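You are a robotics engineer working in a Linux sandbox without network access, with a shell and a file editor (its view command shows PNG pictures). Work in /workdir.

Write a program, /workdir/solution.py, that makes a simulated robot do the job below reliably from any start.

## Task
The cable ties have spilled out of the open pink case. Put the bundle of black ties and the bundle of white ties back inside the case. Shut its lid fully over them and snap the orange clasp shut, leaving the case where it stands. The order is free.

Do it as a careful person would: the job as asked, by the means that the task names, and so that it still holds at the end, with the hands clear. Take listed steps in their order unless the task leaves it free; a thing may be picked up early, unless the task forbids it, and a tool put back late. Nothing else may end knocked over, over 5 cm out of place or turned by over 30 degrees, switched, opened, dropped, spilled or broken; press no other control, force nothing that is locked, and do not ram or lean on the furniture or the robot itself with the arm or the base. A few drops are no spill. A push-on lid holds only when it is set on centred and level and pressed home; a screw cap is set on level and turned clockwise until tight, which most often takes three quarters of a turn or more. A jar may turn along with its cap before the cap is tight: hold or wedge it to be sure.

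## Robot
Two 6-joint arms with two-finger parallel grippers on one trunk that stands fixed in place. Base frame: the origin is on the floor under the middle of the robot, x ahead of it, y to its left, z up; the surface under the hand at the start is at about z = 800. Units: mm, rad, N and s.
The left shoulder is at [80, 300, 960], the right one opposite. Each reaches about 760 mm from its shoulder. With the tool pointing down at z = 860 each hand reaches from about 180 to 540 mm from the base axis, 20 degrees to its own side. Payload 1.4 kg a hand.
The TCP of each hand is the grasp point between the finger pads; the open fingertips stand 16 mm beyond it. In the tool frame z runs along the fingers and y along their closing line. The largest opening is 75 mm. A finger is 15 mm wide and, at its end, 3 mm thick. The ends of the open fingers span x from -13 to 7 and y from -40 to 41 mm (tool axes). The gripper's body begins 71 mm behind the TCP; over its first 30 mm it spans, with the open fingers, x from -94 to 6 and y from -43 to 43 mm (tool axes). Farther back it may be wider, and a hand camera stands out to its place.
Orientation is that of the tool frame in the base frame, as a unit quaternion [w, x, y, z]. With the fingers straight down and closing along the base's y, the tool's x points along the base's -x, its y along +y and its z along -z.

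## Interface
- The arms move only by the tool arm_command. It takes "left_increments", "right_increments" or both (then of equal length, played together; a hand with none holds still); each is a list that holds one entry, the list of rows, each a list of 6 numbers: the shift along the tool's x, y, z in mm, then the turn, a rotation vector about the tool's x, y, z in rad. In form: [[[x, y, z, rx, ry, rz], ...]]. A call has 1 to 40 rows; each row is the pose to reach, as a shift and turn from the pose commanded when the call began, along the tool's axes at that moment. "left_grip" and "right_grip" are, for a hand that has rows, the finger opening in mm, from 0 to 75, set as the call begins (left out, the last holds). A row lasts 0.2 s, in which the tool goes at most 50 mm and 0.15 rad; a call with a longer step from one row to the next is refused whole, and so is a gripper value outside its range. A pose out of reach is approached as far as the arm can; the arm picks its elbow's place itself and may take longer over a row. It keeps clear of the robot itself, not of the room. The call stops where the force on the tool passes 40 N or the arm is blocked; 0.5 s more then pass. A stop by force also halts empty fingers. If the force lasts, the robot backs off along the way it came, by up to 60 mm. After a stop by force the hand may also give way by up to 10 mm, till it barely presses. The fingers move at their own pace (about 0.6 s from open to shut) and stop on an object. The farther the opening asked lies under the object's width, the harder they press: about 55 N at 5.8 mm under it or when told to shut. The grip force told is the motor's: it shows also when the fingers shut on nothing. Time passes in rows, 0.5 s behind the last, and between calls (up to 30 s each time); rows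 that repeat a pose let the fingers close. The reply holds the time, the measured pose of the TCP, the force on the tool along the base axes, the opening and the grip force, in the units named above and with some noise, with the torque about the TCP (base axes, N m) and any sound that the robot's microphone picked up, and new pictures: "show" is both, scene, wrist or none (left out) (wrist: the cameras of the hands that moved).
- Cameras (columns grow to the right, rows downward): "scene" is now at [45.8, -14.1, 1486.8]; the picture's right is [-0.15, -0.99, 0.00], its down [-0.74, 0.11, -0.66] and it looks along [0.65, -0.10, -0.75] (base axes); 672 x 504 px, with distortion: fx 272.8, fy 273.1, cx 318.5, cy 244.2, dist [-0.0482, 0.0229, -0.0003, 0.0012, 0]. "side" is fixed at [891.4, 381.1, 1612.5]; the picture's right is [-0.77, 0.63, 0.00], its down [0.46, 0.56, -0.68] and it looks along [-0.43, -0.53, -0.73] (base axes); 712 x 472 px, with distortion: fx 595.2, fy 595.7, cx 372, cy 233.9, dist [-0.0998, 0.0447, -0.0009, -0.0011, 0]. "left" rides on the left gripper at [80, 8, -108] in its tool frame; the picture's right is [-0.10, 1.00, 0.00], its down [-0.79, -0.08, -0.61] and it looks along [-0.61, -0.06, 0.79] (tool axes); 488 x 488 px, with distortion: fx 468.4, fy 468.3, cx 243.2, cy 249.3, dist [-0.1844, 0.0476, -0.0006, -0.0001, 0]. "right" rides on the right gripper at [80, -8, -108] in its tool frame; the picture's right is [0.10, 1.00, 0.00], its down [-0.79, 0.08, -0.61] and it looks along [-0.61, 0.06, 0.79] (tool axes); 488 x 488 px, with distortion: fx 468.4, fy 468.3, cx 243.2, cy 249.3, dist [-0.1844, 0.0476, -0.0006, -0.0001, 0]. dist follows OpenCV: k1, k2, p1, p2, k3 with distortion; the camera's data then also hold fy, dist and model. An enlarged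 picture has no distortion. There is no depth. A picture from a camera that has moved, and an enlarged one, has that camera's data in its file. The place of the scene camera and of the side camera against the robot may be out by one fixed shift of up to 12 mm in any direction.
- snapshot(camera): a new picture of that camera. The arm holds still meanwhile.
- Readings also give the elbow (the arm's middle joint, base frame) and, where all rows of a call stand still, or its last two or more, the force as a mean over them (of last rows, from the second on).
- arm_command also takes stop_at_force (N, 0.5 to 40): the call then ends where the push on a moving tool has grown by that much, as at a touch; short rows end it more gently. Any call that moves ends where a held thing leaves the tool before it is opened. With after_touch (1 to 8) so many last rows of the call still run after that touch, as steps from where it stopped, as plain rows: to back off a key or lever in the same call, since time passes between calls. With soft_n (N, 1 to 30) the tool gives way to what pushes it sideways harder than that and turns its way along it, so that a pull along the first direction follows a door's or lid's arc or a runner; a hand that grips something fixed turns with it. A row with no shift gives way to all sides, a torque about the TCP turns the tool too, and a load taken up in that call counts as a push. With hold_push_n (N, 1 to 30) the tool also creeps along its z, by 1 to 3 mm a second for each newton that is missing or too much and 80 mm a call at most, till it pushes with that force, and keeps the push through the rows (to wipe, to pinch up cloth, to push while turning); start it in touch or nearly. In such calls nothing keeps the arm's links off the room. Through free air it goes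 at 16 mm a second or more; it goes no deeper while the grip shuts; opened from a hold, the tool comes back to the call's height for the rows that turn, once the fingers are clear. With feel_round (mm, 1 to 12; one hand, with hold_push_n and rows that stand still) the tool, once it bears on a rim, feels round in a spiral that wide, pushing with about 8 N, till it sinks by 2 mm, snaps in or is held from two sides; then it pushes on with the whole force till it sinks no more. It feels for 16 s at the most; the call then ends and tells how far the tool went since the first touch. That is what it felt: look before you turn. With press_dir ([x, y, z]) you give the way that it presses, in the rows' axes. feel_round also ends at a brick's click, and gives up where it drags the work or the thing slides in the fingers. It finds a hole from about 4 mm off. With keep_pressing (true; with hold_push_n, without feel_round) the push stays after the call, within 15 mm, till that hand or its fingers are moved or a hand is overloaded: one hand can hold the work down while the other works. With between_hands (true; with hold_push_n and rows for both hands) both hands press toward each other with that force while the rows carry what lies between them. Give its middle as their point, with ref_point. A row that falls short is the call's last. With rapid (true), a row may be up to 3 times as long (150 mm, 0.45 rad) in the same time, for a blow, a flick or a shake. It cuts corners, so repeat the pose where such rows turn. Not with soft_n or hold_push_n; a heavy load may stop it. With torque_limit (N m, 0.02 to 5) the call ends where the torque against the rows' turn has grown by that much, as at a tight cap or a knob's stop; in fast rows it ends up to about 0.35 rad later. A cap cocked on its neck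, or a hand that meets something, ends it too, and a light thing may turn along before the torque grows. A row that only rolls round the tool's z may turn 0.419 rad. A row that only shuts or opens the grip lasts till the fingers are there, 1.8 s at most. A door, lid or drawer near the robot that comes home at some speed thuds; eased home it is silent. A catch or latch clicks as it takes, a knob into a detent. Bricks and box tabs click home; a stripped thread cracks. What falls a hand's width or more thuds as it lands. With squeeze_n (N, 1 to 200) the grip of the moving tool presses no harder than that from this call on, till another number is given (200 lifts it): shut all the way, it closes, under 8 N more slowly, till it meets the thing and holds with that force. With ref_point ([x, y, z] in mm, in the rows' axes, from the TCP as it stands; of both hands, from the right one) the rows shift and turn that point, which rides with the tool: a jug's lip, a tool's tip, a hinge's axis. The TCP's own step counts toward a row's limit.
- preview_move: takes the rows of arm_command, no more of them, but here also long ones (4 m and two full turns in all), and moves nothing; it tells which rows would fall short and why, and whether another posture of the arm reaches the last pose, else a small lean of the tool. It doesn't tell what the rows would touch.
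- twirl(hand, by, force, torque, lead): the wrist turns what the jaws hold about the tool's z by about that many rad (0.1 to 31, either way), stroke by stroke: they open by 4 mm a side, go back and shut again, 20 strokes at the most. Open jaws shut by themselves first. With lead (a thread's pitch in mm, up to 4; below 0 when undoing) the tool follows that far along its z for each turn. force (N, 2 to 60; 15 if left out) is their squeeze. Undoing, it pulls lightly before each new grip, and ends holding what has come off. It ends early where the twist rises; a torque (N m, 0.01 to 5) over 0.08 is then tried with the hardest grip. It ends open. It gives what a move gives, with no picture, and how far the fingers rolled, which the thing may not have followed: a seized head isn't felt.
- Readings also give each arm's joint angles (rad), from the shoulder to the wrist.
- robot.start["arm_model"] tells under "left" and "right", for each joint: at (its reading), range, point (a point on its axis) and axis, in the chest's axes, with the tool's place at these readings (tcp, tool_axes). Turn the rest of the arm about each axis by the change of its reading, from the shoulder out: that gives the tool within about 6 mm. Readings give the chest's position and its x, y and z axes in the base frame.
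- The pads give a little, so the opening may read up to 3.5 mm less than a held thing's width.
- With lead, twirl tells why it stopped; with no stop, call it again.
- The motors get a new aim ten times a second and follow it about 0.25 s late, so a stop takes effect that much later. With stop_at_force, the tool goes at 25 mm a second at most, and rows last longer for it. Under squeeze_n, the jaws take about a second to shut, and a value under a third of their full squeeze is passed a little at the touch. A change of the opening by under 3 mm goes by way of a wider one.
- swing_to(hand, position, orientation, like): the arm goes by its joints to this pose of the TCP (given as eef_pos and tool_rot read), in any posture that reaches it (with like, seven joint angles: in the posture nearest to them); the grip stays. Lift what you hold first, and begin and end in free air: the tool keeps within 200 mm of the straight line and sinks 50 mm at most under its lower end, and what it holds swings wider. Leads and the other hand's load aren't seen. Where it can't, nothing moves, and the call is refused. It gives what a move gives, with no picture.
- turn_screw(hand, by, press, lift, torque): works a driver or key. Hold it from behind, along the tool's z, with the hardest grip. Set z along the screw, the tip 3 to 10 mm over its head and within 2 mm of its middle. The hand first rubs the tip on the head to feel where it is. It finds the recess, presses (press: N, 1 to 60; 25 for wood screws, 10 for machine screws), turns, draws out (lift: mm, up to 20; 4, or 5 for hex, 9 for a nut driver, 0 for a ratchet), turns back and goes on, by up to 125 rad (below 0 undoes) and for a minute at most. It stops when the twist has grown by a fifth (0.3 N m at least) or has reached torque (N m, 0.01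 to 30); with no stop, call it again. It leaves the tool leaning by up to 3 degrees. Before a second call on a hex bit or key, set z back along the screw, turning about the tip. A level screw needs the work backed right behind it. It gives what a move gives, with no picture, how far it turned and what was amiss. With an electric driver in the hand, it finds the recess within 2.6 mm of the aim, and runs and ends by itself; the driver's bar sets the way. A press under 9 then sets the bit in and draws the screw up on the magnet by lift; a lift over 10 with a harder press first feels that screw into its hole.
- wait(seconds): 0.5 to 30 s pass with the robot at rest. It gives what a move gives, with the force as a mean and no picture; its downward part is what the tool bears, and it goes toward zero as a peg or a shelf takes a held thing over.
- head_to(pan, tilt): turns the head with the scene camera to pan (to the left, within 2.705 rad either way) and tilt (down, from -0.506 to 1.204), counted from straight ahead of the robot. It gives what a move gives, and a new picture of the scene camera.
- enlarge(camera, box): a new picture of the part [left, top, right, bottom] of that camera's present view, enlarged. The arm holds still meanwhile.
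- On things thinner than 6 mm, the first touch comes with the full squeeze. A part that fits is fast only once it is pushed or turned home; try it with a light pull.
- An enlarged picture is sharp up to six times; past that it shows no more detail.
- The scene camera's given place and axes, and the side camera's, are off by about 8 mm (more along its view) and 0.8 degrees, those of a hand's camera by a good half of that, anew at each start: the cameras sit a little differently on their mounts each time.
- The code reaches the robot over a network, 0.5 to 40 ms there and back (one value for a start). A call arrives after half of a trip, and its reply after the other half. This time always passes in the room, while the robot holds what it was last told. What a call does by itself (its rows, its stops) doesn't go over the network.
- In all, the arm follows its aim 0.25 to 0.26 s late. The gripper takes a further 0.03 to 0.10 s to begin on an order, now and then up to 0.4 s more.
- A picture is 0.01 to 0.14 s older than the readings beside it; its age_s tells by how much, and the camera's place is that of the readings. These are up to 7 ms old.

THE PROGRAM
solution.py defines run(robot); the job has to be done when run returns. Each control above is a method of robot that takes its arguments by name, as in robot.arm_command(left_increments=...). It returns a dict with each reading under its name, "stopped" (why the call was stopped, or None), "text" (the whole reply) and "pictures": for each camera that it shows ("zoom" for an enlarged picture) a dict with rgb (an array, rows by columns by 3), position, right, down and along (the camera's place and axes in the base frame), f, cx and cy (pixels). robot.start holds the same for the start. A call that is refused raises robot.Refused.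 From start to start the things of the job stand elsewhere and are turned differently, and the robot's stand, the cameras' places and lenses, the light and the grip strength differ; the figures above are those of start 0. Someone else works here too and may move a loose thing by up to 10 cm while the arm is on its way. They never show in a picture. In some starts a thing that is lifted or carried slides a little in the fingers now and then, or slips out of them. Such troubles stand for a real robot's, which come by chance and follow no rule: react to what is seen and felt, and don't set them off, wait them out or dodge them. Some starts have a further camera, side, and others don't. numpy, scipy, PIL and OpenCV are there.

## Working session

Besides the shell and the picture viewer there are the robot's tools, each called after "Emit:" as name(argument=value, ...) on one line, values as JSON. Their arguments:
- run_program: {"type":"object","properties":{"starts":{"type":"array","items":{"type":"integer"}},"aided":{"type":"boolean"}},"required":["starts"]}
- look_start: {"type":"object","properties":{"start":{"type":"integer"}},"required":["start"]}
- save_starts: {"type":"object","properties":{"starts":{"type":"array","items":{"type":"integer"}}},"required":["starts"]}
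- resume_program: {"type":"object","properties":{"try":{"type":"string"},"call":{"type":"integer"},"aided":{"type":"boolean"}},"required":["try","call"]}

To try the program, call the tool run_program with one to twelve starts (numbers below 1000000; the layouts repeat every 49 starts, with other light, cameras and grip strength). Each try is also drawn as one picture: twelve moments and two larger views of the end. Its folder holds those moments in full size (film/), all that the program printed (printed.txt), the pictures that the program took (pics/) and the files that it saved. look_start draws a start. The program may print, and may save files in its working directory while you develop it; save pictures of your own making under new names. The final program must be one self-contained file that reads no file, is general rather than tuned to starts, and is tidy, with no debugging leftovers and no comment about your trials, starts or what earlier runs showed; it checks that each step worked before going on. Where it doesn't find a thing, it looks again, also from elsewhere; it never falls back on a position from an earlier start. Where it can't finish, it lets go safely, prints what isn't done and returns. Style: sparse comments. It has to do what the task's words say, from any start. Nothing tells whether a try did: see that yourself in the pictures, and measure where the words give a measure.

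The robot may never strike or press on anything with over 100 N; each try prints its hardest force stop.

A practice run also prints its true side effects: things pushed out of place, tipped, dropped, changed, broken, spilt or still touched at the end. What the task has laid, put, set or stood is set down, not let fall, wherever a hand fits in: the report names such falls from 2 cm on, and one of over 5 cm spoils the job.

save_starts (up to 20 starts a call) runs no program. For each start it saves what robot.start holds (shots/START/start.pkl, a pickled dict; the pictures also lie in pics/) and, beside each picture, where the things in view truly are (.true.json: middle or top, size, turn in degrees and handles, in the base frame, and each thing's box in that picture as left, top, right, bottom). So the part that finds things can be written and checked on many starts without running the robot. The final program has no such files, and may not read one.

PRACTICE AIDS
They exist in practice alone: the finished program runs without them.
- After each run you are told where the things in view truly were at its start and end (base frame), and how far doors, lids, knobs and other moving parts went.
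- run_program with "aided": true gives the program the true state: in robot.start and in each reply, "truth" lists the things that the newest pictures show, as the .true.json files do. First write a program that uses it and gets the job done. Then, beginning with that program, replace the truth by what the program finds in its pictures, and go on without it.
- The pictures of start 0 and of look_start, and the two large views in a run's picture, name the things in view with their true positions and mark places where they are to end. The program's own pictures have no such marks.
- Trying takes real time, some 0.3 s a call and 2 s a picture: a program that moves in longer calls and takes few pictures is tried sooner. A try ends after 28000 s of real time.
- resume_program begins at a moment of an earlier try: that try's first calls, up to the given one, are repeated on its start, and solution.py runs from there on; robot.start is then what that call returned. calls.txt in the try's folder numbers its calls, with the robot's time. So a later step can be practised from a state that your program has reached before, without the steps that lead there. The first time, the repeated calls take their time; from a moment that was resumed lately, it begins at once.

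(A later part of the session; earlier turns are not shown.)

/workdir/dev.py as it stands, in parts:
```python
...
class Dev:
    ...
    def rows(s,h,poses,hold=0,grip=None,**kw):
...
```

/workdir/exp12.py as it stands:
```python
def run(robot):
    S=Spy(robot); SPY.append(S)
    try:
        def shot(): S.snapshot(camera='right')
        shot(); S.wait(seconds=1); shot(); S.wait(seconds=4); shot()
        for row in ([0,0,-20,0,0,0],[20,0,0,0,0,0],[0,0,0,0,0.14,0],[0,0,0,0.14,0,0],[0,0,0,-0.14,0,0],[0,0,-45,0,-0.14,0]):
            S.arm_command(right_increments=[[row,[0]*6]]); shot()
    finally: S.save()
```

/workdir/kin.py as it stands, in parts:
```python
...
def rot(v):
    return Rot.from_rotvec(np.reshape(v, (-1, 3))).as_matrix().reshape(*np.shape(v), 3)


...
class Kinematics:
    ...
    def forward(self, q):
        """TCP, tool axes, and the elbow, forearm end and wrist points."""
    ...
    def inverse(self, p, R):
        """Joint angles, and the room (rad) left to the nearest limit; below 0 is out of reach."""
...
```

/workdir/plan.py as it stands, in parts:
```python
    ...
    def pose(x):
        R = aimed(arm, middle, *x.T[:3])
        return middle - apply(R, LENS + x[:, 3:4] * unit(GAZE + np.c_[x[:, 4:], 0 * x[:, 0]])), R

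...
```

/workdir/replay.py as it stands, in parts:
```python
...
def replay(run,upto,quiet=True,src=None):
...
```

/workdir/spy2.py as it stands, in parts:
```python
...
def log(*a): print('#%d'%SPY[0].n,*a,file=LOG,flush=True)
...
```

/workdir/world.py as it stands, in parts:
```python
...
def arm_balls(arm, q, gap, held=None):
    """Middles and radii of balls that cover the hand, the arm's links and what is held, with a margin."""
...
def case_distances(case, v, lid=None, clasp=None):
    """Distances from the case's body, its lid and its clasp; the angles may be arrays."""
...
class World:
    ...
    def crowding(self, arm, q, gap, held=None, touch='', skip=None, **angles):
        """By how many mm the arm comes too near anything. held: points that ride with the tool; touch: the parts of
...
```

```bash
cd /workdir && cat runs/031_start1/log.txt && echo ------- && cat runs/031_start20/log.txt
```

```text
#4 survey black [370.58 193.25 806.  ] 0.88
#4 survey white [679.84 325.9  806.  ] 0.34
#4 plan_carry right [ 7.85 -0.82  0.   -0.07  0.24 -6.65  7.68  0.   -0.09 -0.01  0.25  0.14] 7.7
#7 look case 768 1.0 [-0.  0.  0.] [113.9  71.7] gaze -0.75
#10 look case 960 1.0 [ 0.1 -0.1  0. ] [110.5  70.4] gaze -0.81
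#10 plan_carry right [ 7.85 -0.82  0.   -0.07  0.24 -6.65  7.68  0.   -0.09 -0.01  0.25  0.14] 7.7
#13 look for black [-3.7  5.3  0. ] 0.92
#18 gripped 25.0 [0.1 0.9 2.2]
#22 look case 404 1.0 [ 0.9 -3.5  0. ] [110.5  70.4] gaze -0.75
#22 lay [-0.2  21.58  0.    0.02  0.01  0.25  0.31] 1.304375441294275 INHAND [-1.  4. -0.] yaw 0 tilt 50
#25 in place 0.023
#31 release 24.9 [-0.1 -0.5  3.8] INHAND [3. 3. 1.] yaw 0 tilt 14
#33 plan_look right  4.8
#36 look case 804 1.0 [-0.3  1.1  0. ] [114.7  71.6] gaze -0.77
#36 inside black [-0.2 20.   9. ] 0 0.78 TRUE [ 1. 20. 10.] yaw 0 tilt 0
#36 inside white [-104.4   31.1    6. ] 84 0.19 TRUE [-51. 112.   6.] yaw 31 tilt 0
#39 survey black [534.   60.7 829.9] 0.41
#39 survey white [680.03 325.93 806.  ] 0.34
#39 plan_look right  5.2
#42 look case 712 1.0 [-1.2 -0.9  0. ] [108.8  71.2] gaze -0.83
#42 inside black [-1.8 20.3  9. ] 0 0.8 TRUE [ 1. 20. 10.] yaw 0 tilt 0
#42 inside white [-97.  -39.6  42. ] -56 0.12 TRUE [-51. 112.   6.] yaw 31 tilt 0
#42 plan_look left  4.9
#46 look case 564 1.0 [-0.  -0.1  0. ] [109.1  71.2] gaze -0.78
#49 look case 688 1.0 [0.7 0.9 0. ] [109.9  70.2] gaze -0.82
#52 look for white [-60.9  -4.7   0. ] 0.63
#52 plan_carry right [-56.    -0.9    0.11  -0.13   0.4   -4.   -19.37   3.95  -0.02   0.09  -0.04   0.42] 17.2
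#56 look for white [ 4.1 -4.   0. ] 0.74
#64 gripped 0.1 [ 3.2 -3.   9.4]
#68 survey black [546.5  78.  829.9] 0.38
#68 survey white [680.01 325.93 806.  ] 0.34
#68 plan_look right  5.6
#71 look case 776 1.0 [-0.3  0.4  0. ] [100.5  72.4] gaze -0.77
#71 inside black [-1.2 26.7  9. ] -2 0.83 TRUE [-0. 25. 10.] yaw -2 tilt 0
#71 inside white [-113.2   10.7    6. ] -78 0.11 TRUE [-66.  96.   6.] yaw 35 tilt 0
#71 plan_look left  6.4
#75 look for white [-87.2  -5.    0. ] 0.48
#75 plan_look right  2.1
#79 look for white [ 47.7 -63.4   0. ] 0.17
#79 plan_look right  6.8
#82 look for white [-119.    13.4   28.5] 0.1
#82 plan_look right  3.3
#85 look for white [-77.3  66.7   0. ] 0.17
#85 plan_look right  5.1
#88 look for white [-74.5 -49.5   0. ] 0.2
#88 plan_look right  7.9
#91 look for white [-30.7 -49.6   0. ] 0.27
#91 plan_look right  3.4
#94 look for white [-109.3   61.9    0. ] 0.18
#94 plan_look right  1.4
#97 look for white [-57.   88.9   0. ] 0.17
#97 plan_look right  4.6
#100 look for white [ -4.1 -96.4   0. ] 0.18
#100 plan_look right  1.5
#103 look for white [ 43.2 -77.8   0. ] 0.17
-------
#4 survey black [356.38  69.61 806.  ] 0.86
#4 survey white [570.66 -20.97 806.  ] 0.86
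#4 plan_carry right [  2.79  -0.14  -0.01  -0.     0.2   -3.55 -32.    16.75   0.19  -0.     0.69   0.98] 16.1
#7 look case 456 0.94 [-0.  -0.1  0. ] [113.5  66.9] gaze -0.83
#10 look case 548 1.0 [0.5 0.4 0. ] [110.5  70.5] gaze -0.78
#10 plan_carry right [  2.16  -0.05  -0.03   0.01   0.12   0.26 -23.97  13.45   0.16  -0.     0.67   0.59] 12.6
#13 look for black [-7.8  3.5  0. ] 0.87
#17 gripped 24.8 [-0.9 -1.1 -1.5]
#21 look case 372 1.0 [1.3 0.5 0. ] [110.1  71. ] gaze -0.78
#21 lay [  0.02 -24.13   6.8    0.18  -0.03   0.61   0.5 ] 10.087542572141327 INHAND [14.  3.  1.] yaw -1 tilt 30
#24 in place 0.025
#30 release 24.8 [ 1.7 -0.6  2.8] INHAND [15.  2. -0.] yaw -1 tilt 36
#32 plan_look right  7.8
#35 look case 712 1.0 [-0.9 -0.9  0. ] [110.6  72.2] gaze -0.92
#35 inside black [ -4.2 -26.2   9. ] 1 0.5 TRUE [ -4. -28.  10.] yaw 0 tilt 0
#35 inside white [-64.5  64.    6. ] 5 0.19 TRUE [174. 106.   6.] yaw 0 tilt 0
#35 plan_carry right [ 37.98  -0.62  -0.09  -0.16   0.1   -0.58 -20.54   5.85  -0.13  -0.09  -0.44   0.06] 16.8
#38 look for white [-1.5 -0.6  0. ] 0.76
#46 gripped 24.9 [ 0.8  0.2 -1.1]
#50 look case 28 0.44 None [110.6  72.2] gaze -0.81
#53 survey black [ 680.27 -299.6   806.  ] 0.15
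#53 survey white [676.55 190.95 806.  ] 0.36
#53 lay [ 7.89 32.    7.09  0.28  0.03  0.93  0.92] 76.42063248970628 INHAND [10.  1. -3.] yaw 0 tilt 4
#57 look case 276 1.0 [ 0.6 -0.5  0. ] [110.   68.6] gaze -0.94
#57 lay [-2.87 32.    2.46 -0.17  0.11  0.95  0.76] 76.94674562668456 INHAND [  6.  -0. -15.] yaw 12 tilt 71
#61 look case 76 0.76 None [106.1  78. ] gaze -0.81
#64 survey black [ 680.17 -301.02  806.  ] 0.15
#64 survey white [676.65 191.05 806.  ] 0.36
#64 lay [ 0.   26.55  1.23  0.23 -0.08  0.95  0.64] 76.61082514990913 INHAND [11.  2. -3.] yaw 0 tilt 3
#74 survey black [ 678.53 -200.9   806.  ] 0.15
#74 survey white [564.31 -22.72 806.  ] 0.86
#74 plan_carry right [-29.35   0.06  -0.23   0.11   0.68   0.06  32.     0.    -0.3    0.14  -0.94   0.31] 56.2
#74 plan_drag right [  0.66   0.   134.83   0.3    0.04   1.76] 1.5
#74 after drag [431.37  -0.36 806.  ] 43.453049319561686
```

```bash
cd /workdir && cat runs/031_start42/log.txt && echo ------- && cat runs/031_start13/log.txt
```

```text
#4 survey black [376.01  63.13 806.  ] 0.88
#4 survey white [726.27  62.26 806.  ] 0.82
#4 plan_carry right [-3.74 -0.34 -0.11  0.08  0.34  1.   27.26  0.    0.02 -0.06 -0.62  1.  ] 8.8
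#7 look case 988 0.94 [ 0.  -0.1  0. ] [112.4  70.1] gaze -0.84
#10 look case 1004 1.0 [0.2 1.  0. ] [109.9  69.7] gaze -0.78
#10 plan_carry right [11.21 -0.38 -0.01  0.03  0.32 -3.79 24.64  0.   -0.01 -0.08 -0.75  0.98] 8.5
#13 look for black [-2.2  2.   0. ] 0.89
#18 gripped 24.9 [-4.4 -0.8  2. ]
#22 look case 392 1.0 [ 3.  -2.2  0. ] [112.4  69.7] gaze -0.85
#22 lay [ 0.58 21.79  0.    0.11 -0.01 -0.74  0.78] 3.953403511894705 INHAND [5. 3. 5.] yaw 0 tilt 67
#25 in place 0.003
#28 release 24.9 [-0.8 -1.  -0.2] INHAND [5. 4. 4.] yaw 0 tilt 43
#30 plan_look right  6.8
#33 look case 864 0.98 [-2.3  1.1  0. ] [109.6  71.4] gaze -0.85
#33 inside black [ 0.7 25.2  9. ] 5 0.82 TRUE [-0. 27. 10.] yaw 5 tilt 0
#33 inside white [-54.3  56.5  37.1] 44 0.05 TRUE [-196.  -20.    6.] yaw 1 tilt 0
#33 plan_carry right [-4.33 -0.76 -0.25 -0.41  0.87 -9.22 16.13  0.97 -0.22  0.1  -0.4   0.74] 571.5
#33 plan_drag left [  0.06  -0.05 190.     0.95  -0.14   1.29] 15.5
#37 look case 896 1.0 [-0.1  0.   0. ] [111.9  69.4] gaze -0.74
#40 look case 1120 1.0 [0.3 1.  0. ] [110.2  71.3] gaze -0.83
#40 plan_drag left [ -0.02   0.03 190.     0.88   0.02  -1.63] 14.9
#40 after drag [541.76  16.95 806.  ] 9.129561525759417
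#43 look for white [-0.1  3.   0. ] 0.81
#52 survey black [713.15 -65.96 831.39] 0.3
#52 survey white [554.35  29.19 806.  ] 0.83
#52 plan_carry right [-0.21 -0.63 -0.   -0.    0.1  -0.06 10.06  0.   -0.3  -0.14 -0.39  0.65] 10.2
#55 look for white [-0.2  0.8  0. ] 0.85
#63 gripped 24.8 [2.7 1.8 4. ]
#67 look case 692 0.96 [ 3.2 -3.3  0. ] [109.6  72.6] gaze -0.77
#67 lay [-0.   10.9   0.   -0.3  -0.11 -0.45  0.66] 8.606327283077047 INHAND [4. 2. 1.] yaw 0 tilt 76
#70 in place 0.01
#76 release 24.8 [1.  1.  1.2] INHAND [ 2.  2. -1.] yaw -1 tilt 26
#78 plan_look right  6.5
#81 look case 776 0.98 [-2.7  2.3  0. ] [109.2  71.8] gaze -0.83
#81 inside black [-0.9 24.6  9. ] 6 0.49 TRUE [-1. 26. 10.] yaw 5 tilt 0
#81 inside white [-12.8  -5.1   9. ] -26 0.73 TRUE [ -6. -10.  18.] yaw -25 tilt 10
#84 survey black [ 688.3  -202.72  831.39] 0.32
#84 survey white [683.57 270.85 806.  ] 0.34
#84 plan_lid right [44.98 12.77  1.2   0.35  0.01 -1.84] 10.6
#89    !! None {'heard': 'thud'}
#93 survey black [ 647.59 -122.83  806.  ] 0.13
#93 survey white [683.57 270.81 806.  ] 0.34
#93 lid 0.59866465503397 case d[2. 0. 0.] dyaw 1.0 tilt 0 lid -0.0 clasp 70.0
#93 share 17 right [-33.93  -0.09   1.2    0.01  -1.15]
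#105 look case 428 1.0 [ 2.3 -0.7  0. ] [ 1.2 70.6] gaze -0.83
#105 clasp 1.39 70.60004200687183 case d[2. 0. 0.] dyaw 1.0 tilt 0 lid -0.0 clasp 70.0
#105 hook [12.    0.73 -0.47 -0.08] 13 1.8032902717051496
#114 look case 416 1.0 [0.3 0.5 0. ] [ 1.6 69.3] gaze -0.87
#114 clasp 1.82 69.26643915265952 case d[2. 0. 0.] dyaw 1.0 tilt 0 lid -0.0 clasp 69.1
#114 hook [12.    0.72 -0.45 -0.05] 13 1.7445049819636531
#124 look case 416 0.99 [ 0.6 -3.   0. ] [ 0.6 54.1] gaze -0.83
#124 clasp 1.06 54.13853459974756 case d[2. 0. 0.] dyaw 1.0 tilt 0 lid -0.0 clasp 51.2
#124 hook [12.    0.77 -0.48 -0.1 ] 11 1.5325305064719381
#135 look case 376 0.97 [-0.2  3.2  0. ] [-1.4 54.9] gaze -0.83
#135 clasp 0.96 54.94260797704475 case d[2. 0. 0.] dyaw 1.0 tilt 0 lid -0.0 clasp 51.7
#135 hook [12.    0.74 -0.45 -0.11] 10 1.5004094803031032
#143 look case 372 1.0 [-0.1  0.5  0. ] [ 0.3 21.1] gaze -0.83
#143 clasp 0.56 21.073543598297494 case d[3. 1. 0.] dyaw 1.0 tilt 0 lid -0.0 clasp 19.6
#148 survey black [ 644.17 -148.34  806.  ] 0.14
#148 survey white [683.57 270.81 806.  ] 0.34
#148 clasp in survey 20.825884624929348 case d[2. 1. 0.] dyaw 1.0 tilt 0 lid -0.0 clasp 19.6
#148 share 9 right [-35.9    0.15   1.11  -0.06   1.41]
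#156 look case 448 0.99 [ 2.1 -1.2  0. ] [ 0.8 20.9] gaze -0.84
#156 clasp 0.68 20.920223798188452 case d[2. 1. 0.] dyaw 1.0 tilt 0 lid -0.0 clasp 19.7
#156 hook [12.    0.67 -0.32  0.06] 5 0.7246763697847771
#168 look case 408 0.92 [0.9 1.1 0. ] [0.1 1.3] gaze -0.84
#168 clasp 0.74 1.2812743282073702 case d[3. 1. 0.] dyaw 1.0 tilt 0 lid -0.0 clasp 0.0
#173 survey black [ 648.11 -123.74  806.  ] 0.13
#173 survey white [683.57 270.81 806.  ] 0.34
#173 clasp in survey 1.1438482946820228 case d[3. 1. 0.] dyaw 1.0 tilt 0 lid -0.0 clasp 0.0
-------
#4 survey black [410.09  90.34 806.  ] 0.85
#4 survey white [709.72  82.73 806.  ] 0.71
#4 plan_carry right [ -1.73  -0.3   -0.08  -0.26   0.28   0.56 -19.1    2.88  -0.05   0.03  -0.24   0.21] 7.8
#7 look case 616 0.99 [-0.  0.  0.] [109.3  55.5] gaze -0.83
#10 look case 816 1.0 [-0.6  0.5  0. ] [110.   70.2] gaze -0.79
#10 plan_carry right [  0.15  -0.53  -0.01   0.     0.21  13.26 -13.41   0.    -0.27  -0.    -0.11   0.08] 6.3
#13 look for black [-7.6  3.7  0. ] 0.86
#17 gripped 25.1 [-0.3 -0.5  0.9]
#21 look case 460 1.0 [ 0.5 -5.2  0. ] [108.3  73.6] gaze -0.84
#21 lay [  0.01 -16.38   0.05  -0.22   0.    -0.16   0.13] 2.147676939612766 INHAND [ 6. -6. -0.] yaw 0 tilt 49
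#24 in place 0.027
#27 release 25.1 [-0.9 -0.5 -0.2] INHAND [ 9. -4.  2.] yaw 0 tilt 9
#29 plan_look right  5.4
#32 look case 672 1.0 [-2.   3.2  0. ] [109.5  71.1] gaze -0.83
#32 inside black [ -2.5 -18.2   9. ] -13 0.78 TRUE [ -3. -20.  10.] yaw -14 tilt 0
#32 inside white [100.8  20.3  37.1] -33 0.16 TRUE [273.  54.   6.] yaw 23 tilt 0
#32 plan_carry right [-48.98  -0.99  -0.19  -0.32   0.41   0.47 -12.24   2.52  -0.3   -0.08  -0.4    0.2 ] 131.4
#32 plan_drag left [ -1.88  -0.09 190.     0.88   0.01  -1.  ] 14.0
#36 look case 656 0.97 [0. 0. 0.] [109.  69.] gaze -0.83
#39 look case 588 1.0 [ 0.3 -0.1  0. ] [110.1  70. ] gaze -0.83
#39 plan_drag left [  0.85  -0.05 190.     0.85   0.02  -1.42] 13.7
#39 after drag [525.2  37.6 806. ] 9.53812051153293
#42 look for white [-4.3 -9.6  0. ] 0.7
#52 survey black [ 639.25 -135.06  829.9 ] 0.2
#52 survey white [528.87  51.42 806.  ] 0.75
#52 plan_carry right [-1.55 -0.48 -0.09 -0.17  0.35  8.91 17.11  0.   -0.25  0.01  0.2   0.13] 8.9
#55 look for white [0.6 3.  0. ] 0.61
#61 gripped 24.9 [-1.1 -0.4  0.8]
#65 look case 408 0.98 [-0.  -1.9  0. ] [109.7  69.9] gaze -0.72
#65 lay [ 0.39 18.91  0.   -0.18  0.    0.11  0.11] 2.8066014099078074 INHAND [ 9. -0.  4.] yaw 0 tilt 22
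#68 in place 0.014
#70 release 24.9 [ 0.1 -1.2  0.4] INHAND [11. -3.  5.] yaw 0 tilt 4
#72 plan_look right  5.0
#75 look case 640 1.0 [-1.9  1.2  0. ] [110.   69.9] gaze -0.8
#75 inside black [ -0.7 -22.4   9. ] -13 0.78 TRUE [ -5. -23.  10.] yaw -13 tilt 0
#75 inside white [ 4.8 16.6  9. ] -12 0.86 TRUE [ 3. 18. 10.] yaw -13 tilt 0
#78 survey black [ 639.01 -135.75  829.9 ] 0.22
#78 survey white [713.29 272.72 806.  ] 0.36
#78 plan_lid right [-44.82  23.5    0.13   0.26  -0.14   0.18] 1.6
#82    !! None {'heard': 'thud'}
#87 survey black [ 624.43 -332.03  806.  ] 0.17
#87 survey white [713.21 272.59 806.  ] 0.35
#87 lid -0.05591335673068216 case d[0. 0. 0.] dyaw 0.0 tilt 0 lid -0.0 clasp 70.0
#87 share 9 left [-30.49  -0.95   0.24  -0.     0.13]
#95 look case 480 1.0 [ -3.7 -10.6   0. ] [-0.7 72. ] gaze -0.76
#95 clasp 1.63 71.9768752265929 case d[0. 0. 0.] dyaw 0.0 tilt 0 lid -0.0 clasp 70.0
#95 hook [11.82  0.91 -0.13 -1.7 ] 9 1.1834835389628608
#106 look case 504 1.0 [ 0.  -1.6  0. ] [0.2 1.6] gaze -0.77
#106 clasp 0.7 1.5531006174244928 case d[ 0. -1.  0.] dyaw 0.0 tilt 0 lid -0.0 clasp 0.0
#111 survey black [ 624.6  -331.94  806.  ] 0.17
#111 survey white [713.34 272.59 806.  ] 0.35
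#111 clasp in survey -0.5831408593179405 case d[ 0. -1.  0.] dyaw 0.0 tilt 0 lid -0.0 clasp 0.0
```

View /workdir/runs/031_start1/film.png

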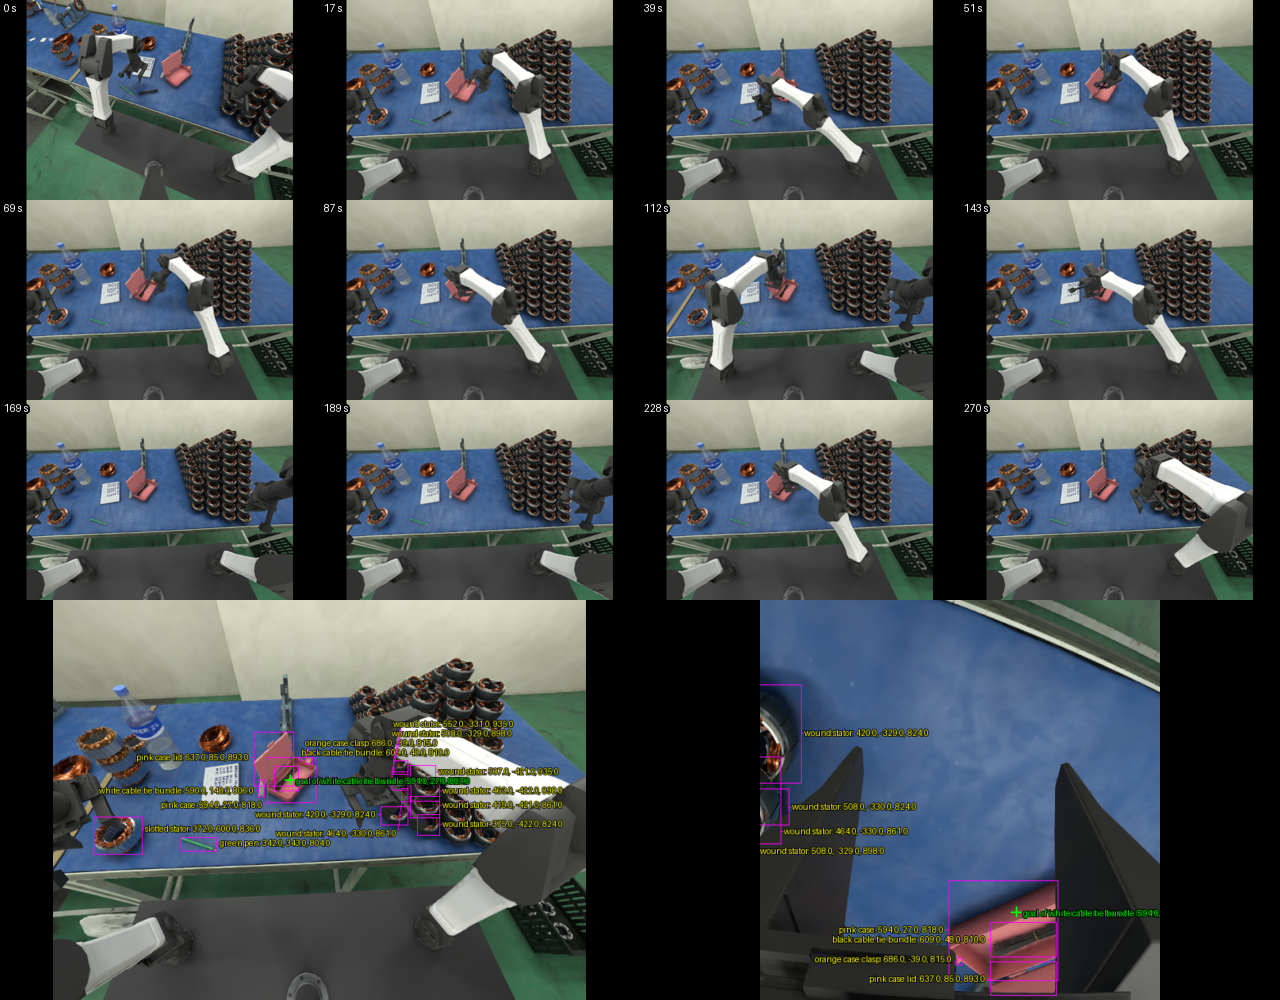

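View /workdir/runs/031_start20/film.png

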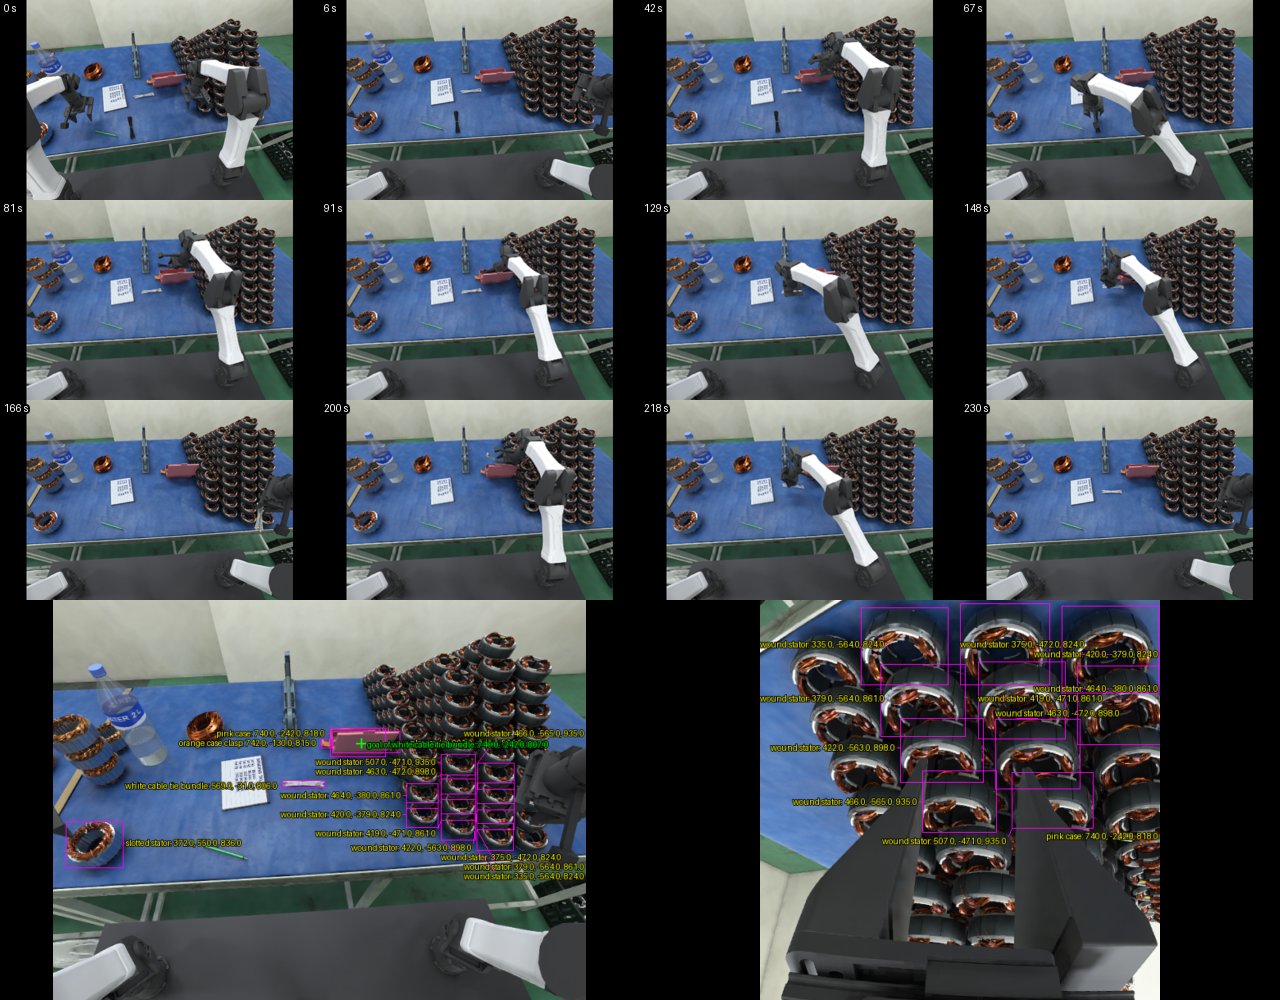

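```bash
cd /workdir && cat replay.py mont.py off.py; ls runs/031_start20/pics runs/031_start20/film | head -60; sed -n 1,80p runs/031_start20/calls.txt | cut -c1-150
```

```text
"""replay(run, upto): re-runs the run's own solution.py on its logged replies; returns (module, job) at call number upto."""
import pickle,sys,types,os,re
import numpy as np
np.set_printoptions(suppress=True,linewidth=200,precision=2)
class End(Exception): pass
def replay(run,upto,quiet=True,src=None):
    L=pickle.load(open(f'runs/{run}/log.pkl','rb'))
    text=src or open(f'runs/{run}/solution.py').read()
    text=text.replace("LOG=open('log.txt','w')","LOG=open('/dev/null','w')" if quiet else "import sys; LOG=sys.stdout")
    m=types.ModuleType('m'); exec(text,m.__dict__)
    class R:
        start=L[0][2]; n=0
        class Refused(Exception): pass
        def __getattr__(s,name):
            def f(**kw):
                if R.n>=upto: raise End()
                R.n+=1
                assert L[R.n][0]==name,(R.n,L[R.n][0],name)
                return L[R.n][2]
            return f
    S=m.Spy(R()); m.SPY.append(S); jobs=[]
    init=m.Job.__init__
    def new(self,robot): init(self,robot); jobs.append(self)
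    m.Job.__init__=new
    try: m.main(S)
    except End: pass
    return m,jobs[0],L
import sys,cv2,numpy as np
def mont(files,out,cols,scale=1.0,labels=None,crop=None):
    ims=[]
    for i,f in enumerate(files):
        im=cv2.imread(f) if isinstance(f,str) else f
        if crop: im=im[crop[1]:crop[3],crop[0]:crop[2]]
        im=cv2.resize(im,None,fx=scale,fy=scale,interpolation=cv2.INTER_AREA if scale<1 else cv2.INTER_CUBIC)
        if labels: cv2.putText(im,str(labels[i]),(4,18),cv2.FONT_HERSHEY_SIMPLEX,0.6,(0,255,255),2)
        ims.append(im)
    h=max(i.shape[0] for i in ims); w=max(i.shape[1] for i in ims)
    rows=-(-len(ims)//cols)
    M=np.zeros((rows*h,cols*w,3),np.uint8)
    for k,im in enumerate(ims):
        r,c=divmod(k,cols); M[r*h:r*h+im.shape[0],c*w:c*w+im.shape[1]]=im
    cv2.imwrite(out,M)
import t15,t17,pickle,os,time,sys
from plan import *
from t17 import LT,truth,Fake
from arm import Arm
np.set_printoptions(suppress=True,precision=2,linewidth=200)
def first(s): 
    c=[t['centre'] for f in __import__('glob').glob(f'shots/{s}/pics/*.true.json') for t in __import__('json').load(open(f))['things'] if t['name']=='wound stator']
    c=np.array(c); y=c[:,1].max(); row=c[c[:,1]>y-20]; k=row[:,2].argmin()
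    pen=LT[s].get('green pen')
    y=min((-329,-379,-429),key=lambda v:abs(v-y))
    x=(row[:,0]-(row[:,2]-824)*44/37).min()
    return x,(-329 if s in(15,31) else y)
def world(s):
    st=pickle.load(open(f'shots/{s}/start.pkl','rb')); arms=[Arm(Fake(st),h) for h in('right','left')]
    case,B=truth(s); f=f'v/room{s}.pkl'
    if not os.path.exists(f):
        ref=Room(t17.setup(13)[1]); room=Room(t15.setup(s,LT[s])[1]); x,y=first(s)
        H=ref.height.copy(); H[:,65:]=0
        H=np.roll(H,(round((x-420)/7),round((y+329)/7)),(0,1)); H[:,100:]=0
        k=65+round((y+329)/7); H[:,k:]=room.height[:,k:]; room.height=H
        room.build(7*cv2.distanceTransform((H>12).astype(np.uint8),cv2.DIST_L2,5)); room.field=room.field.astype(np.float32)
        pickle.dump(room,open(f,'wb'))
    w=World(pickle.load(open(f,'rb')),case); w.bundles=B
    return w,arms
ALL=[s for s in LT if s<49 or s==67]
if __name__=='__main__':
    for s in eval(sys.argv[1]):
        w,arms=world(s); out='%2d'%s
        for colour in w.bundles:
            t=time.time()
            res=[(*plan_stow(w,a,colour),a) for a in arms]; x,c,a=min(res,key=lambda r:r[1])
            l,e,m,ax=picking(w,a,colour,x[None,:5]); l2,e2=laying(w,a,colour,m,ax,x[None,5:])
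            out+=' | %s %s cost %4.0f/%4.0f lack %3.0f %3.0f s %3.0f t %5.2f l %5.2f k %5.2f h %2.0f r %5.2f'%(colour[0],a.side[0],res[0][1],res[1][1],l[0],l2[0],*x[:4],x[7],x[10])
        print(out,'%.1fs'%(time.time()-t),flush=True)
runs/031_start20/film:
00_0s.png
01_6s.png
02_42s.png
03_67s.png
04_81s.png
05_91s.png
06_129s.png
07_148s.png
08_166s.png
09_200s.png
10_218s.png
11_230s.png

runs/031_start20/pics:
000_left.json
000_left.png
000_right.json
000_right.png
000_scene.json
000_scene.png
000_side.json
000_side.png
004_scene.json
004_scene.png
005_zoom.json
005_zoom.png
009_right.json
009_right.png
013_right.json
013_right.png
017_right.json
017_right.png
028_right.json
028_right.png
032_right.json
032_right.png
045_right.json
045_right.png
049_right.json
049_right.png
064_right.json
064_right.png
066_scene.json
066_scene.png
067_zoom.json
067_zoom.png
072_right.json
072_right.png
077_right.json
077_right.png
079_scene.json
079_scene.png
080_zoom.json
080_zoom.png
090_scene.json
090_scene.png
091_zoom.json
091_zoom.png
1 2.6 s arm_command
2 5.2 s arm_command
3 6.3 s head_to
4 6.3 s enlarge
5 26.8 s arm_command
6 28.4 s wait
7 28.4 s snapshot
8 41.6 s arm_command
9 43.2 s wait
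10 43.2 s snapshot
11 58.6 s arm_command
12 60.2 s wait
13 60.2 s snapshot
14 66.9 s arm_command
15 68.5 s arm_command
16 69.6 s arm_command
17 70.7 s arm_command
18 72.1 s arm_command
19 81.1 s arm_command
20 82.6 s wait
21 82.6 s snapshot
22 86.3 s arm_command
23 87.8 s wait
24 87.8 s snapshot
25 89.2 s arm_command
26 89.9 s arm_command
27 90.7 s arm_command
28 91.4 s arm_command
29 92.5 s arm_command
30 93.2 s arm_command
31 94.4 s arm_command
32 95.9 s arm_command
33 107.0 s arm_command
34 108.5 s wait
35 108.6 s snapshot
36 129.2 s arm_command
37 130.7 s wait
38 130.7 s snapshot
39 140.3 s arm_command
40 141.6 s arm_command
41 142.5 s arm_command
42 143.3 s arm_command
43 144.0 s arm_command
44 145.1 s arm_command
45 145.9 s arm_command
46 147.0 s arm_command
47 148.3 s arm_command
48 157.3 s arm_command
49 158.8 s wait
50 158.8 s snapshot
51 164.7 s arm_command
52 165.7 s head_to
53 165.7 s enlarge
54 174.3 s arm_command
55 180.1 s arm_command
56 181.6 s wait
57 181.7 s snapshot
58 186.4 s arm_command
59 199.9 s arm_command
60 201.4 s wait
61 201.4 s snapshot
62 205.3 s arm_command
63 206.3 s head_to
64 206.4 s enlarge
65 212.9 s arm_command
66 218.0 s arm_command
67 219.4 s arm_command
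68 220.5 s arm_command
69 221.2 s arm_command
70 222.4 s arm_command
71 223.9 s arm_command
72 229.1 s arm_command
73 230.1 s head_to
74 230.2 s enlarge
```

```bash
cd /workdir && cat > tr.py <<'E'
import pickle,sys,numpy as np
np.set_printoptions(suppress=True,linewidth=200,precision=1)
L=pickle.load(open(f'runs/{sys.argv[1]}/log.pkl','rb'))
a,b=int(sys.argv[2]),int(sys.argv[3])
for i,(name,kw,o) in enumerate(L):
    if not a<=i<=b: continue
    T={t['name']:t for t in o.get('truth',[])}
    s='%3d %-11s'%(i,name[:11])
    for side in('left','right'):
        if side+'_increments' in kw:
            s+=' %s n%2d %s gap %2.0f F%s'%(side[0],len(kw[side+'_increments'][0]),np.array(o[side+'_eef_pos']).round(),o[side+'_finger_gap'],np.array(o[side+'_contact_force']).round())
    for n,k in(('pink case','C'),('black cable tie bundle','B'),('white cable tie bundle','W')):
        if n in T: s+=' %s%s %d'%(k,np.array(T[n]['centre']).round(),T[n]['yaw'])
    if 'pink case lid' in T: s+=' lid %s'%T['pink case lid']['now']
    if 'orange case clasp' in T: s+=' cl %s'%T['orange case clasp']['now']
    print(s,o.get('stopped') or '')
E
python3 tr.py 031_start20 35 66
```

```text
 35 snapshot    C[ 693. -195.  818.] 94 B[ 721. -197.  810.] -86 W[575. -29. 806.] -86 lid 110.0 cl 70.0 
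 36 arm_command r n 8 [531. -89. 895.] gap 75 F[ 6.  5. -0.] C[ 693. -195.  818.] 94 B[ 721. -197.  810.] -86 W[575. -29. 806.] -86 lid 110.0 cl 70.0 
 37 wait        C[ 693. -195.  818.] 94 B[ 721. -197.  810.] -86 W[575. -29. 806.] -86 lid 110.0 cl 70.0 
 38 snapshot    C[ 693. -195.  818.] 94 B[ 721. -197.  810.] -86 W[575. -29. 806.] -86 lid 110.0 cl 70.0 
 39 arm_command r n 8 [570. -20. 889.] gap 48 F[-12.  -5.  -2.] C[ 693. -195.  818.] 94 B[ 721. -197.  810.] -86 W[575. -29. 806.] -86 lid 110.0 cl 70.0 
 40 arm_command r n 4 [571.  -6. 843.] gap 48 F[-9. -4.  1.] C[ 693. -195.  818.] 94 B[ 721. -197.  810.] -86 W[575. -29. 806.] -86 lid 110.0 cl 70.0 
 41 arm_command r n 1 [572.  -5. 840.] gap 48 F[-13.  -7.  -1.] C[ 693. -195.  818.] 94 B[ 721. -197.  810.] -86 W[575. -29. 806.] -86 lid 110.0 cl 70.0 
 42 arm_command r n 1 [574.  -5. 841.] gap 48 F[-6. -2. -0.] C[ 693. -195.  818.] 94 B[ 721. -197.  810.] -86 W[575. -29. 806.] -86 lid 110.0 cl 70.0 
 43 arm_command r n 1 [569.  -6. 833.] gap 48 F[ 7.  3. -0.] C[ 693. -195.  818.] 94 B[ 721. -197.  810.] -86 W[575. -29. 806.] -86 lid 110.0 cl 70.0 
 44 arm_command r n 3 [572.  -2. 832.] gap 48 F[-12.  -6.   1.] C[ 693. -195.  818.] 94 B[ 721. -197.  810.] -86 W[575. -29. 806.] -86 lid 110.0 cl 70.0 
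 45 arm_command r n 1 [573.  -2. 829.] gap 48 F[-6. -2.  0.] C[ 693. -195.  818.] 94 B[ 721. -197.  810.] -86 W[575. -29. 806.] -86 lid 110.0 cl 70.0 
 46 arm_command r n 2 [574.  -1. 830.] gap 25 F[-8. -4.  0.] C[ 693. -195.  818.] 94 B[ 721. -197.  810.] -86 W[572. -27. 807.] -96 lid 110.0 cl 70.0 
 47 arm_command r n 4 [569. -17. 885.] gap 25 F[-7. -2. -2.] C[ 693. -195.  818.] 94 B[ 721. -197.  810.] -86 W[565. -40. 861.] -96 lid 110.0 cl 70.0 
 48 arm_command r n11 [ 648. -232.  995.] gap 25 F[3. 3. 5.] C[ 740. -242.  818.] 89 B[ 768. -245.  810.] -90 W[ 658. -252.  988.] -79 lid 102.4 cl 70.0 
 49 wait        C[ 740. -242.  818.] 89 B[ 768. -245.  810.] -90 W[ 658. -252.  988.] -79 lid 102.2 cl 70.0 
 50 snapshot    C[ 740. -242.  818.] 89 B[ 768. -245.  810.] -90 W[ 658. -252.  988.] -79 lid 102.2 cl 70.0 
 51 arm_command r n24 [ 255. -433. 1078.] gap 25 F[ 0. -0. -1.] C[ 740. -242.  818.] 89 B[ 768. -245.  810.] -90 W[ 234. -414. 1060.] 146 lid 101.0 cl 70.0 
 52 head_to     C[ 740. -242.  818.] 89 B[ 768. -245.  810.] -90 W[ 234. -414. 1060.] 146 lid 101.0 cl 70.0 
 53 enlarge     C[ 740. -242.  818.] 89 B[ 768. -245.  810.] -90 W[ 234. -414. 1060.] 146 lid 101.0 cl 70.0 
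 54 arm_command r n 4 [ 255. -433. 1125.] gap 25 F[-2.  1. -6.] C[ 740. -242.  818.] 89 B[ 768. -245.  810.] -90 W[ 233. -415. 1108.] 146 lid 101.0 cl 70.0 
 55 arm_command r n23 [ 600. -274. 1031.] gap 25 F[-10.  -5.  -3.] C[ 740. -242.  818.] 89 B[ 768. -245.  810.] -90 W[ 603. -296. 1043.] -116 lid 101.0 cl 70.0 
 56 wait        C[ 740. -242.  818.] 89 B[ 768. -245.  810.] -90 W[ 603. -295. 1043.] -116 lid 101.0 cl 70.0 
 57 snapshot    C[ 740. -242.  818.] 89 B[ 768. -245.  810.] -90 W[ 603. -295. 1043.] -116 lid 101.0 cl 70.0 
 58 arm_command r n 2 [ 599. -274. 1080.] gap 25 F[-10.  -5.  -4.] C[ 740. -242.  818.] 89 B[ 768. -245.  810.] -90 W[ 602. -295. 1091.] -116 lid 101.0 cl 70.0 
 59 arm_command r n35 [ 661. -202.  997.] gap 25 F[ 5. -0.  3.] C[ 740. -242.  818.] 89 B[ 768. -245.  810.] -90 W[ 662. -172.  991.] 113 lid 102.9 cl 70.0 
 60 wait        C[ 740. -242.  818.] 89 B[ 768. -245.  810.] -90 W[ 662. -172.  991.] 113 lid 102.9 cl 70.0 
 61 snapshot    C[ 740. -242.  818.] 89 B[ 768. -245.  810.] -90 W[ 662. -172.  991.] 113 lid 102.9 cl 70.0 
 62 arm_command r n15 [ 254. -432. 1078.] gap 25 F[ 3. -0.  4.] C[ 740. -242.  818.] 89 B[ 768. -245.  810.] -90 W[ 234. -413. 1060.] 146 lid 106.6 cl 70.0 
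 63 head_to     C[ 740. -242.  818.] 89 B[ 768. -245.  810.] -90 W[ 234. -412. 1060.] 146 lid 106.6 cl 70.0 
 64 enlarge     C[ 740. -242.  818.] 89 B[ 768. -245.  810.] -90 W[ 234. -412. 1060.] 146 lid 106.6 cl 70.0 
 65 arm_command r n 4 [ 254. -432. 1125.] gap 25 F[-2.  2. -4.] C[ 740. -242.  818.] 89 B[ 768. -245.  810.] -90 W[ 232. -413. 1107.] 146 lid 106.6 cl 70.0 
 66 arm_command r n23 [571. -19. 888.] gap 25 F[-12.  -5.  -2.] C[ 740. -242.  818.] 89 B[ 768. -245.  810.] -90 W[570. -42. 863.] -95 lid 106.6 cl 70.0 
```

```bash
cd /workdir && python3 tr.py 031_start1 52 68
```

```text
 52 snapshot    C[583.  24. 818.] -28 B[593.  41. 810.] 152 W[591. 147. 806.] 3 lid 110.0 cl 70.0 
 53 arm_command l n17 [ 254.  432. 1077.] gap 75 F[2. 0. 3.] C[583.  24. 818.] -28 B[593.  41. 810.] 152 W[591. 147. 806.] 3 lid 110.0 cl 70.0 
 54 arm_command r n27 [484. 187. 955.] gap 75 F[-8. -8. -2.] C[583.  24. 818.] -28 B[593.  41. 810.] 152 W[591. 147. 806.] 3 lid 110.0 cl 70.0 
 55 wait        C[583.  24. 818.] -28 B[593.  41. 810.] 152 W[591. 147. 806.] 3 lid 110.0 cl 70.0 
 56 snapshot    C[583.  24. 818.] -28 B[593.  41. 810.] 152 W[591. 147. 806.] 3 lid 110.0 cl 70.0 
 57 arm_command r n14 [495. 159. 888.] gap 48 F[-4. -9. -1.] C[583.  24. 818.] -28 B[593.  41. 810.] 152 W[591. 147. 806.] 3 lid 110.0 cl 70.0 
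 58 arm_command r n 4 [519. 161. 861.] gap 48 F[-6. -7.  4.] C[589.  27. 818.] -32 B[600.  44. 810.] 148 W[591. 147. 806.] 3 lid 110.0 cl 70.0 
 59 arm_command r n 1 [521. 162. 861.] gap 48 F[ 6. 12.  4.] C[590.  27. 818.] -32 B[601.  43. 810.] 148 W[591. 147. 806.] 3 lid 110.0 cl 70.0 
 60 arm_command r n 1 [519. 161. 860.] gap 48 F[2. 2. 4.] C[590.  26. 818.] -32 B[601.  43. 810.] 148 W[591. 147. 806.] 3 lid 110.0 cl 70.0 
 61 arm_command r n 1 [519. 161. 860.] gap 48 F[-1. -1.  4.] C[590.  26. 818.] -32 B[601.  43. 810.] 148 W[591. 147. 806.] 3 lid 110.0 cl 70.0 
 62 arm_command r n 3 [523. 164. 858.] gap 48 F[ -9. -10.   5.] C[593.  28. 822.] -32 B[603.  43. 813.] 148 W[591. 147. 806.] 3 lid 110.0 cl 70.0 
 63 arm_command r n 1 [524. 164. 859.] gap 48 F[0. 3. 6.] C[593.  28. 823.] -32 B[603.  44. 813.] 148 W[591. 147. 806.] 3 lid 110.0 cl 70.0 
 64 arm_command r n 2 [525. 154. 842.] gap  0 F[-2. -2.  4.] C[591.  31. 818.] -34 B[605.  52. 810.] 144 W[592. 149. 806.] 1 lid 100.7 cl 70.0 
 65 arm_command r n 4 [490. 150. 871.] gap  0 F[ 8. 13. -1.] C[591.  31. 818.] -34 B[605.  52. 810.] 144 W[590. 148. 806.] 1 lid 100.7 cl 70.0 
 66 arm_command r n30 [ 247. -429. 1070.] gap  0 F[4. 0. 4.] C[591.  31. 818.] -34 B[605.  52. 810.] 144 W[590. 148. 806.] 1 lid 100.7 cl 70.0 
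 67 head_to     C[591.  31. 818.] -34 B[605.  52. 810.] 144 W[590. 148. 806.] 1 lid 100.7 cl 70.0 
 68 enlarge     C[591.  31. 818.] -34 B[605.  52. 810.] 144 W[590. 148. 806.] 1 lid 100.7 cl 70.0 
```

```bash
cd /workdir && cat > t49.py <<'E'
from replay import *
m,job,L=replay('031_start20',47)
arm=job.arms[0]; w=job.world
m2,job2,_=replay('031_start20',48)
kw=L[48][1]; rows=np.array(kw['right_increments'][0])
p0,R0,_=arm.nominal.forward(arm.sent)
p=p0+rows[:,:3]@R0.T; R=R0@m.rot(rows[:,3:])
q=np.r_[[arm.sent],arm.nominal.inverse(p,R)[0]]
print(w.case.p,np.degrees(w.case.lid))
for a,b in zip(q,q[1:]):
    for t in (0,.25,.5,.75):
        qq=a+t*(b-a)
        balls,r=m.arm_balls(arm,qq,25,arm.held)
        d=np.array(m.case_distances(w.case,balls))-r
        i=d.min(0).argmin()
        print(arm.pose(qq)[0].round(),'crowd %.0f'%w.crowding(arm,qq,25),'case',d.min(1).round(),'ball',i,len(r))
E
OMP_NUM_THREADS=1 python3 t49.py
```

```text
[ 689.2  -182.98  800.  ] 110.58510333508863
[562.  -8. 888.] crowd -3 case [ 67.   3. 105.] ball 56 72
[560.  -9. 895.] crowd -5 case [ 73.   5. 110.] ball 56 72
[557. -10. 901.] crowd -9 case [ 80.   9. 115.] ball 56 72
[555. -11. 908.] crowd -16 case [ 86.  16. 121.] ball 56 72
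[552. -12. 915.] crowd -24 case [ 93.  24. 127.] ball 56 72
[549. -13. 922.] crowd -23 case [101.  23. 133.] ball 62 72
[547. -14. 929.] crowd -22 case [108.  22. 140.] ball 62 72
[544. -15. 936.] crowd -21 case [116.  21. 147.] ball 62 72
[541. -17. 943.] crowd -23 case [124.  23. 154.] ball 62 72
[538. -18. 951.] crowd -26 case [133.  26. 162.] ball 64 72
[536. -20. 959.] crowd -31 case [142.  31. 169.] ball 64 72
[533. -21. 967.] crowd -38 case [150.  38. 176.] ball 64 72
[530. -23. 975.] crowd -46 case [158.  46. 184.] ball 64 72
[536. -29. 974.] crowd -41 case [153.  41. 178.] ball 64 72
[541. -35. 972.] crowd -37 case [149.  37. 173.] ball 64 72
[546. -42. 971.] crowd -34 case [144.  34. 168.] ball 66 72
[551. -48. 970.] crowd -28 case [140.  28. 161.] ball 66 72
[556. -55. 968.] crowd -23 case [134.  23. 156.] ball 66 72
[561. -61. 967.] crowd -19 case [130.  19. 150.] ball 66 72
[566. -68. 966.] crowd -17 case [125.  17. 145.] ball 66 72
[570. -75. 964.] crowd -16 case [121.  16. 140.] ball 66 72
[574. -81. 964.] crowd -11 case [117.  11. 137.] ball 69 72
[578. -88. 964.] crowd -5 case [113.   5. 135.] ball 69 72
[582. -94. 965.] crowd -2 case [110.   2. 133.] ball 69 72
[ 586. -101.  965.] crowd -1 case [107.   1. 131.] ball 69 72
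[ 590. -107.  965.] crowd -1 case [104.   1. 130.] ball 22 72
[ 593. -114.  965.] crowd -1 case [102.   1. 129.] ball 22 72
[ 597. -121.  965.] crowd -3 case [101.   3. 129.] ball 71 72
[ 600. -127.  965.] crowd -5 case [ 99.   5. 130.] ball 71 72
[ 603. -134.  965.] crowd -8 case [ 98.   8. 130.] ball 71 72
[ 606. -141.  966.] crowd -10 case [ 98.  10. 132.] ball 23 72
[ 610. -148.  966.] crowd -11 case [ 97.  11. 133.] ball 23 72
[ 613. -155.  966.] crowd -13 case [ 96.  13. 136.] ball 23 72
[ 616. -162.  966.] crowd -15 case [ 95.  15. 138.] ball 23 72
[ 618. -168.  967.] crowd -17 case [ 95.  17. 141.] ball 27 72
[ 621. -175.  967.] crowd -17 case [ 94.  17. 145.] ball 26 72
[ 624. -182.  967.] crowd -18 case [ 94.  18. 149.] ball 26 72
[ 626. -189.  967.] crowd -18 case [ 94.  18. 152.] ball 29 72
[ 629. -196.  968.] crowd -19 case [ 94.  19. 156.] ball 29 72
[ 631. -203.  968.] crowd -20 case [ 93.  20. 159.] ball 29 72
[ 633. -210.  968.] crowd -21 case [ 93.  21. 163.] ball 29 72
[ 635. -217.  968.] crowd -22 case [ 93.  22. 168.] ball 29 72
[ 637. -224.  969.] crowd -23 case [ 93.  23. 173.] ball 29 72
[ 639. -231.  969.] crowd -24 case [ 93.  24. 177.] ball 32 72
```

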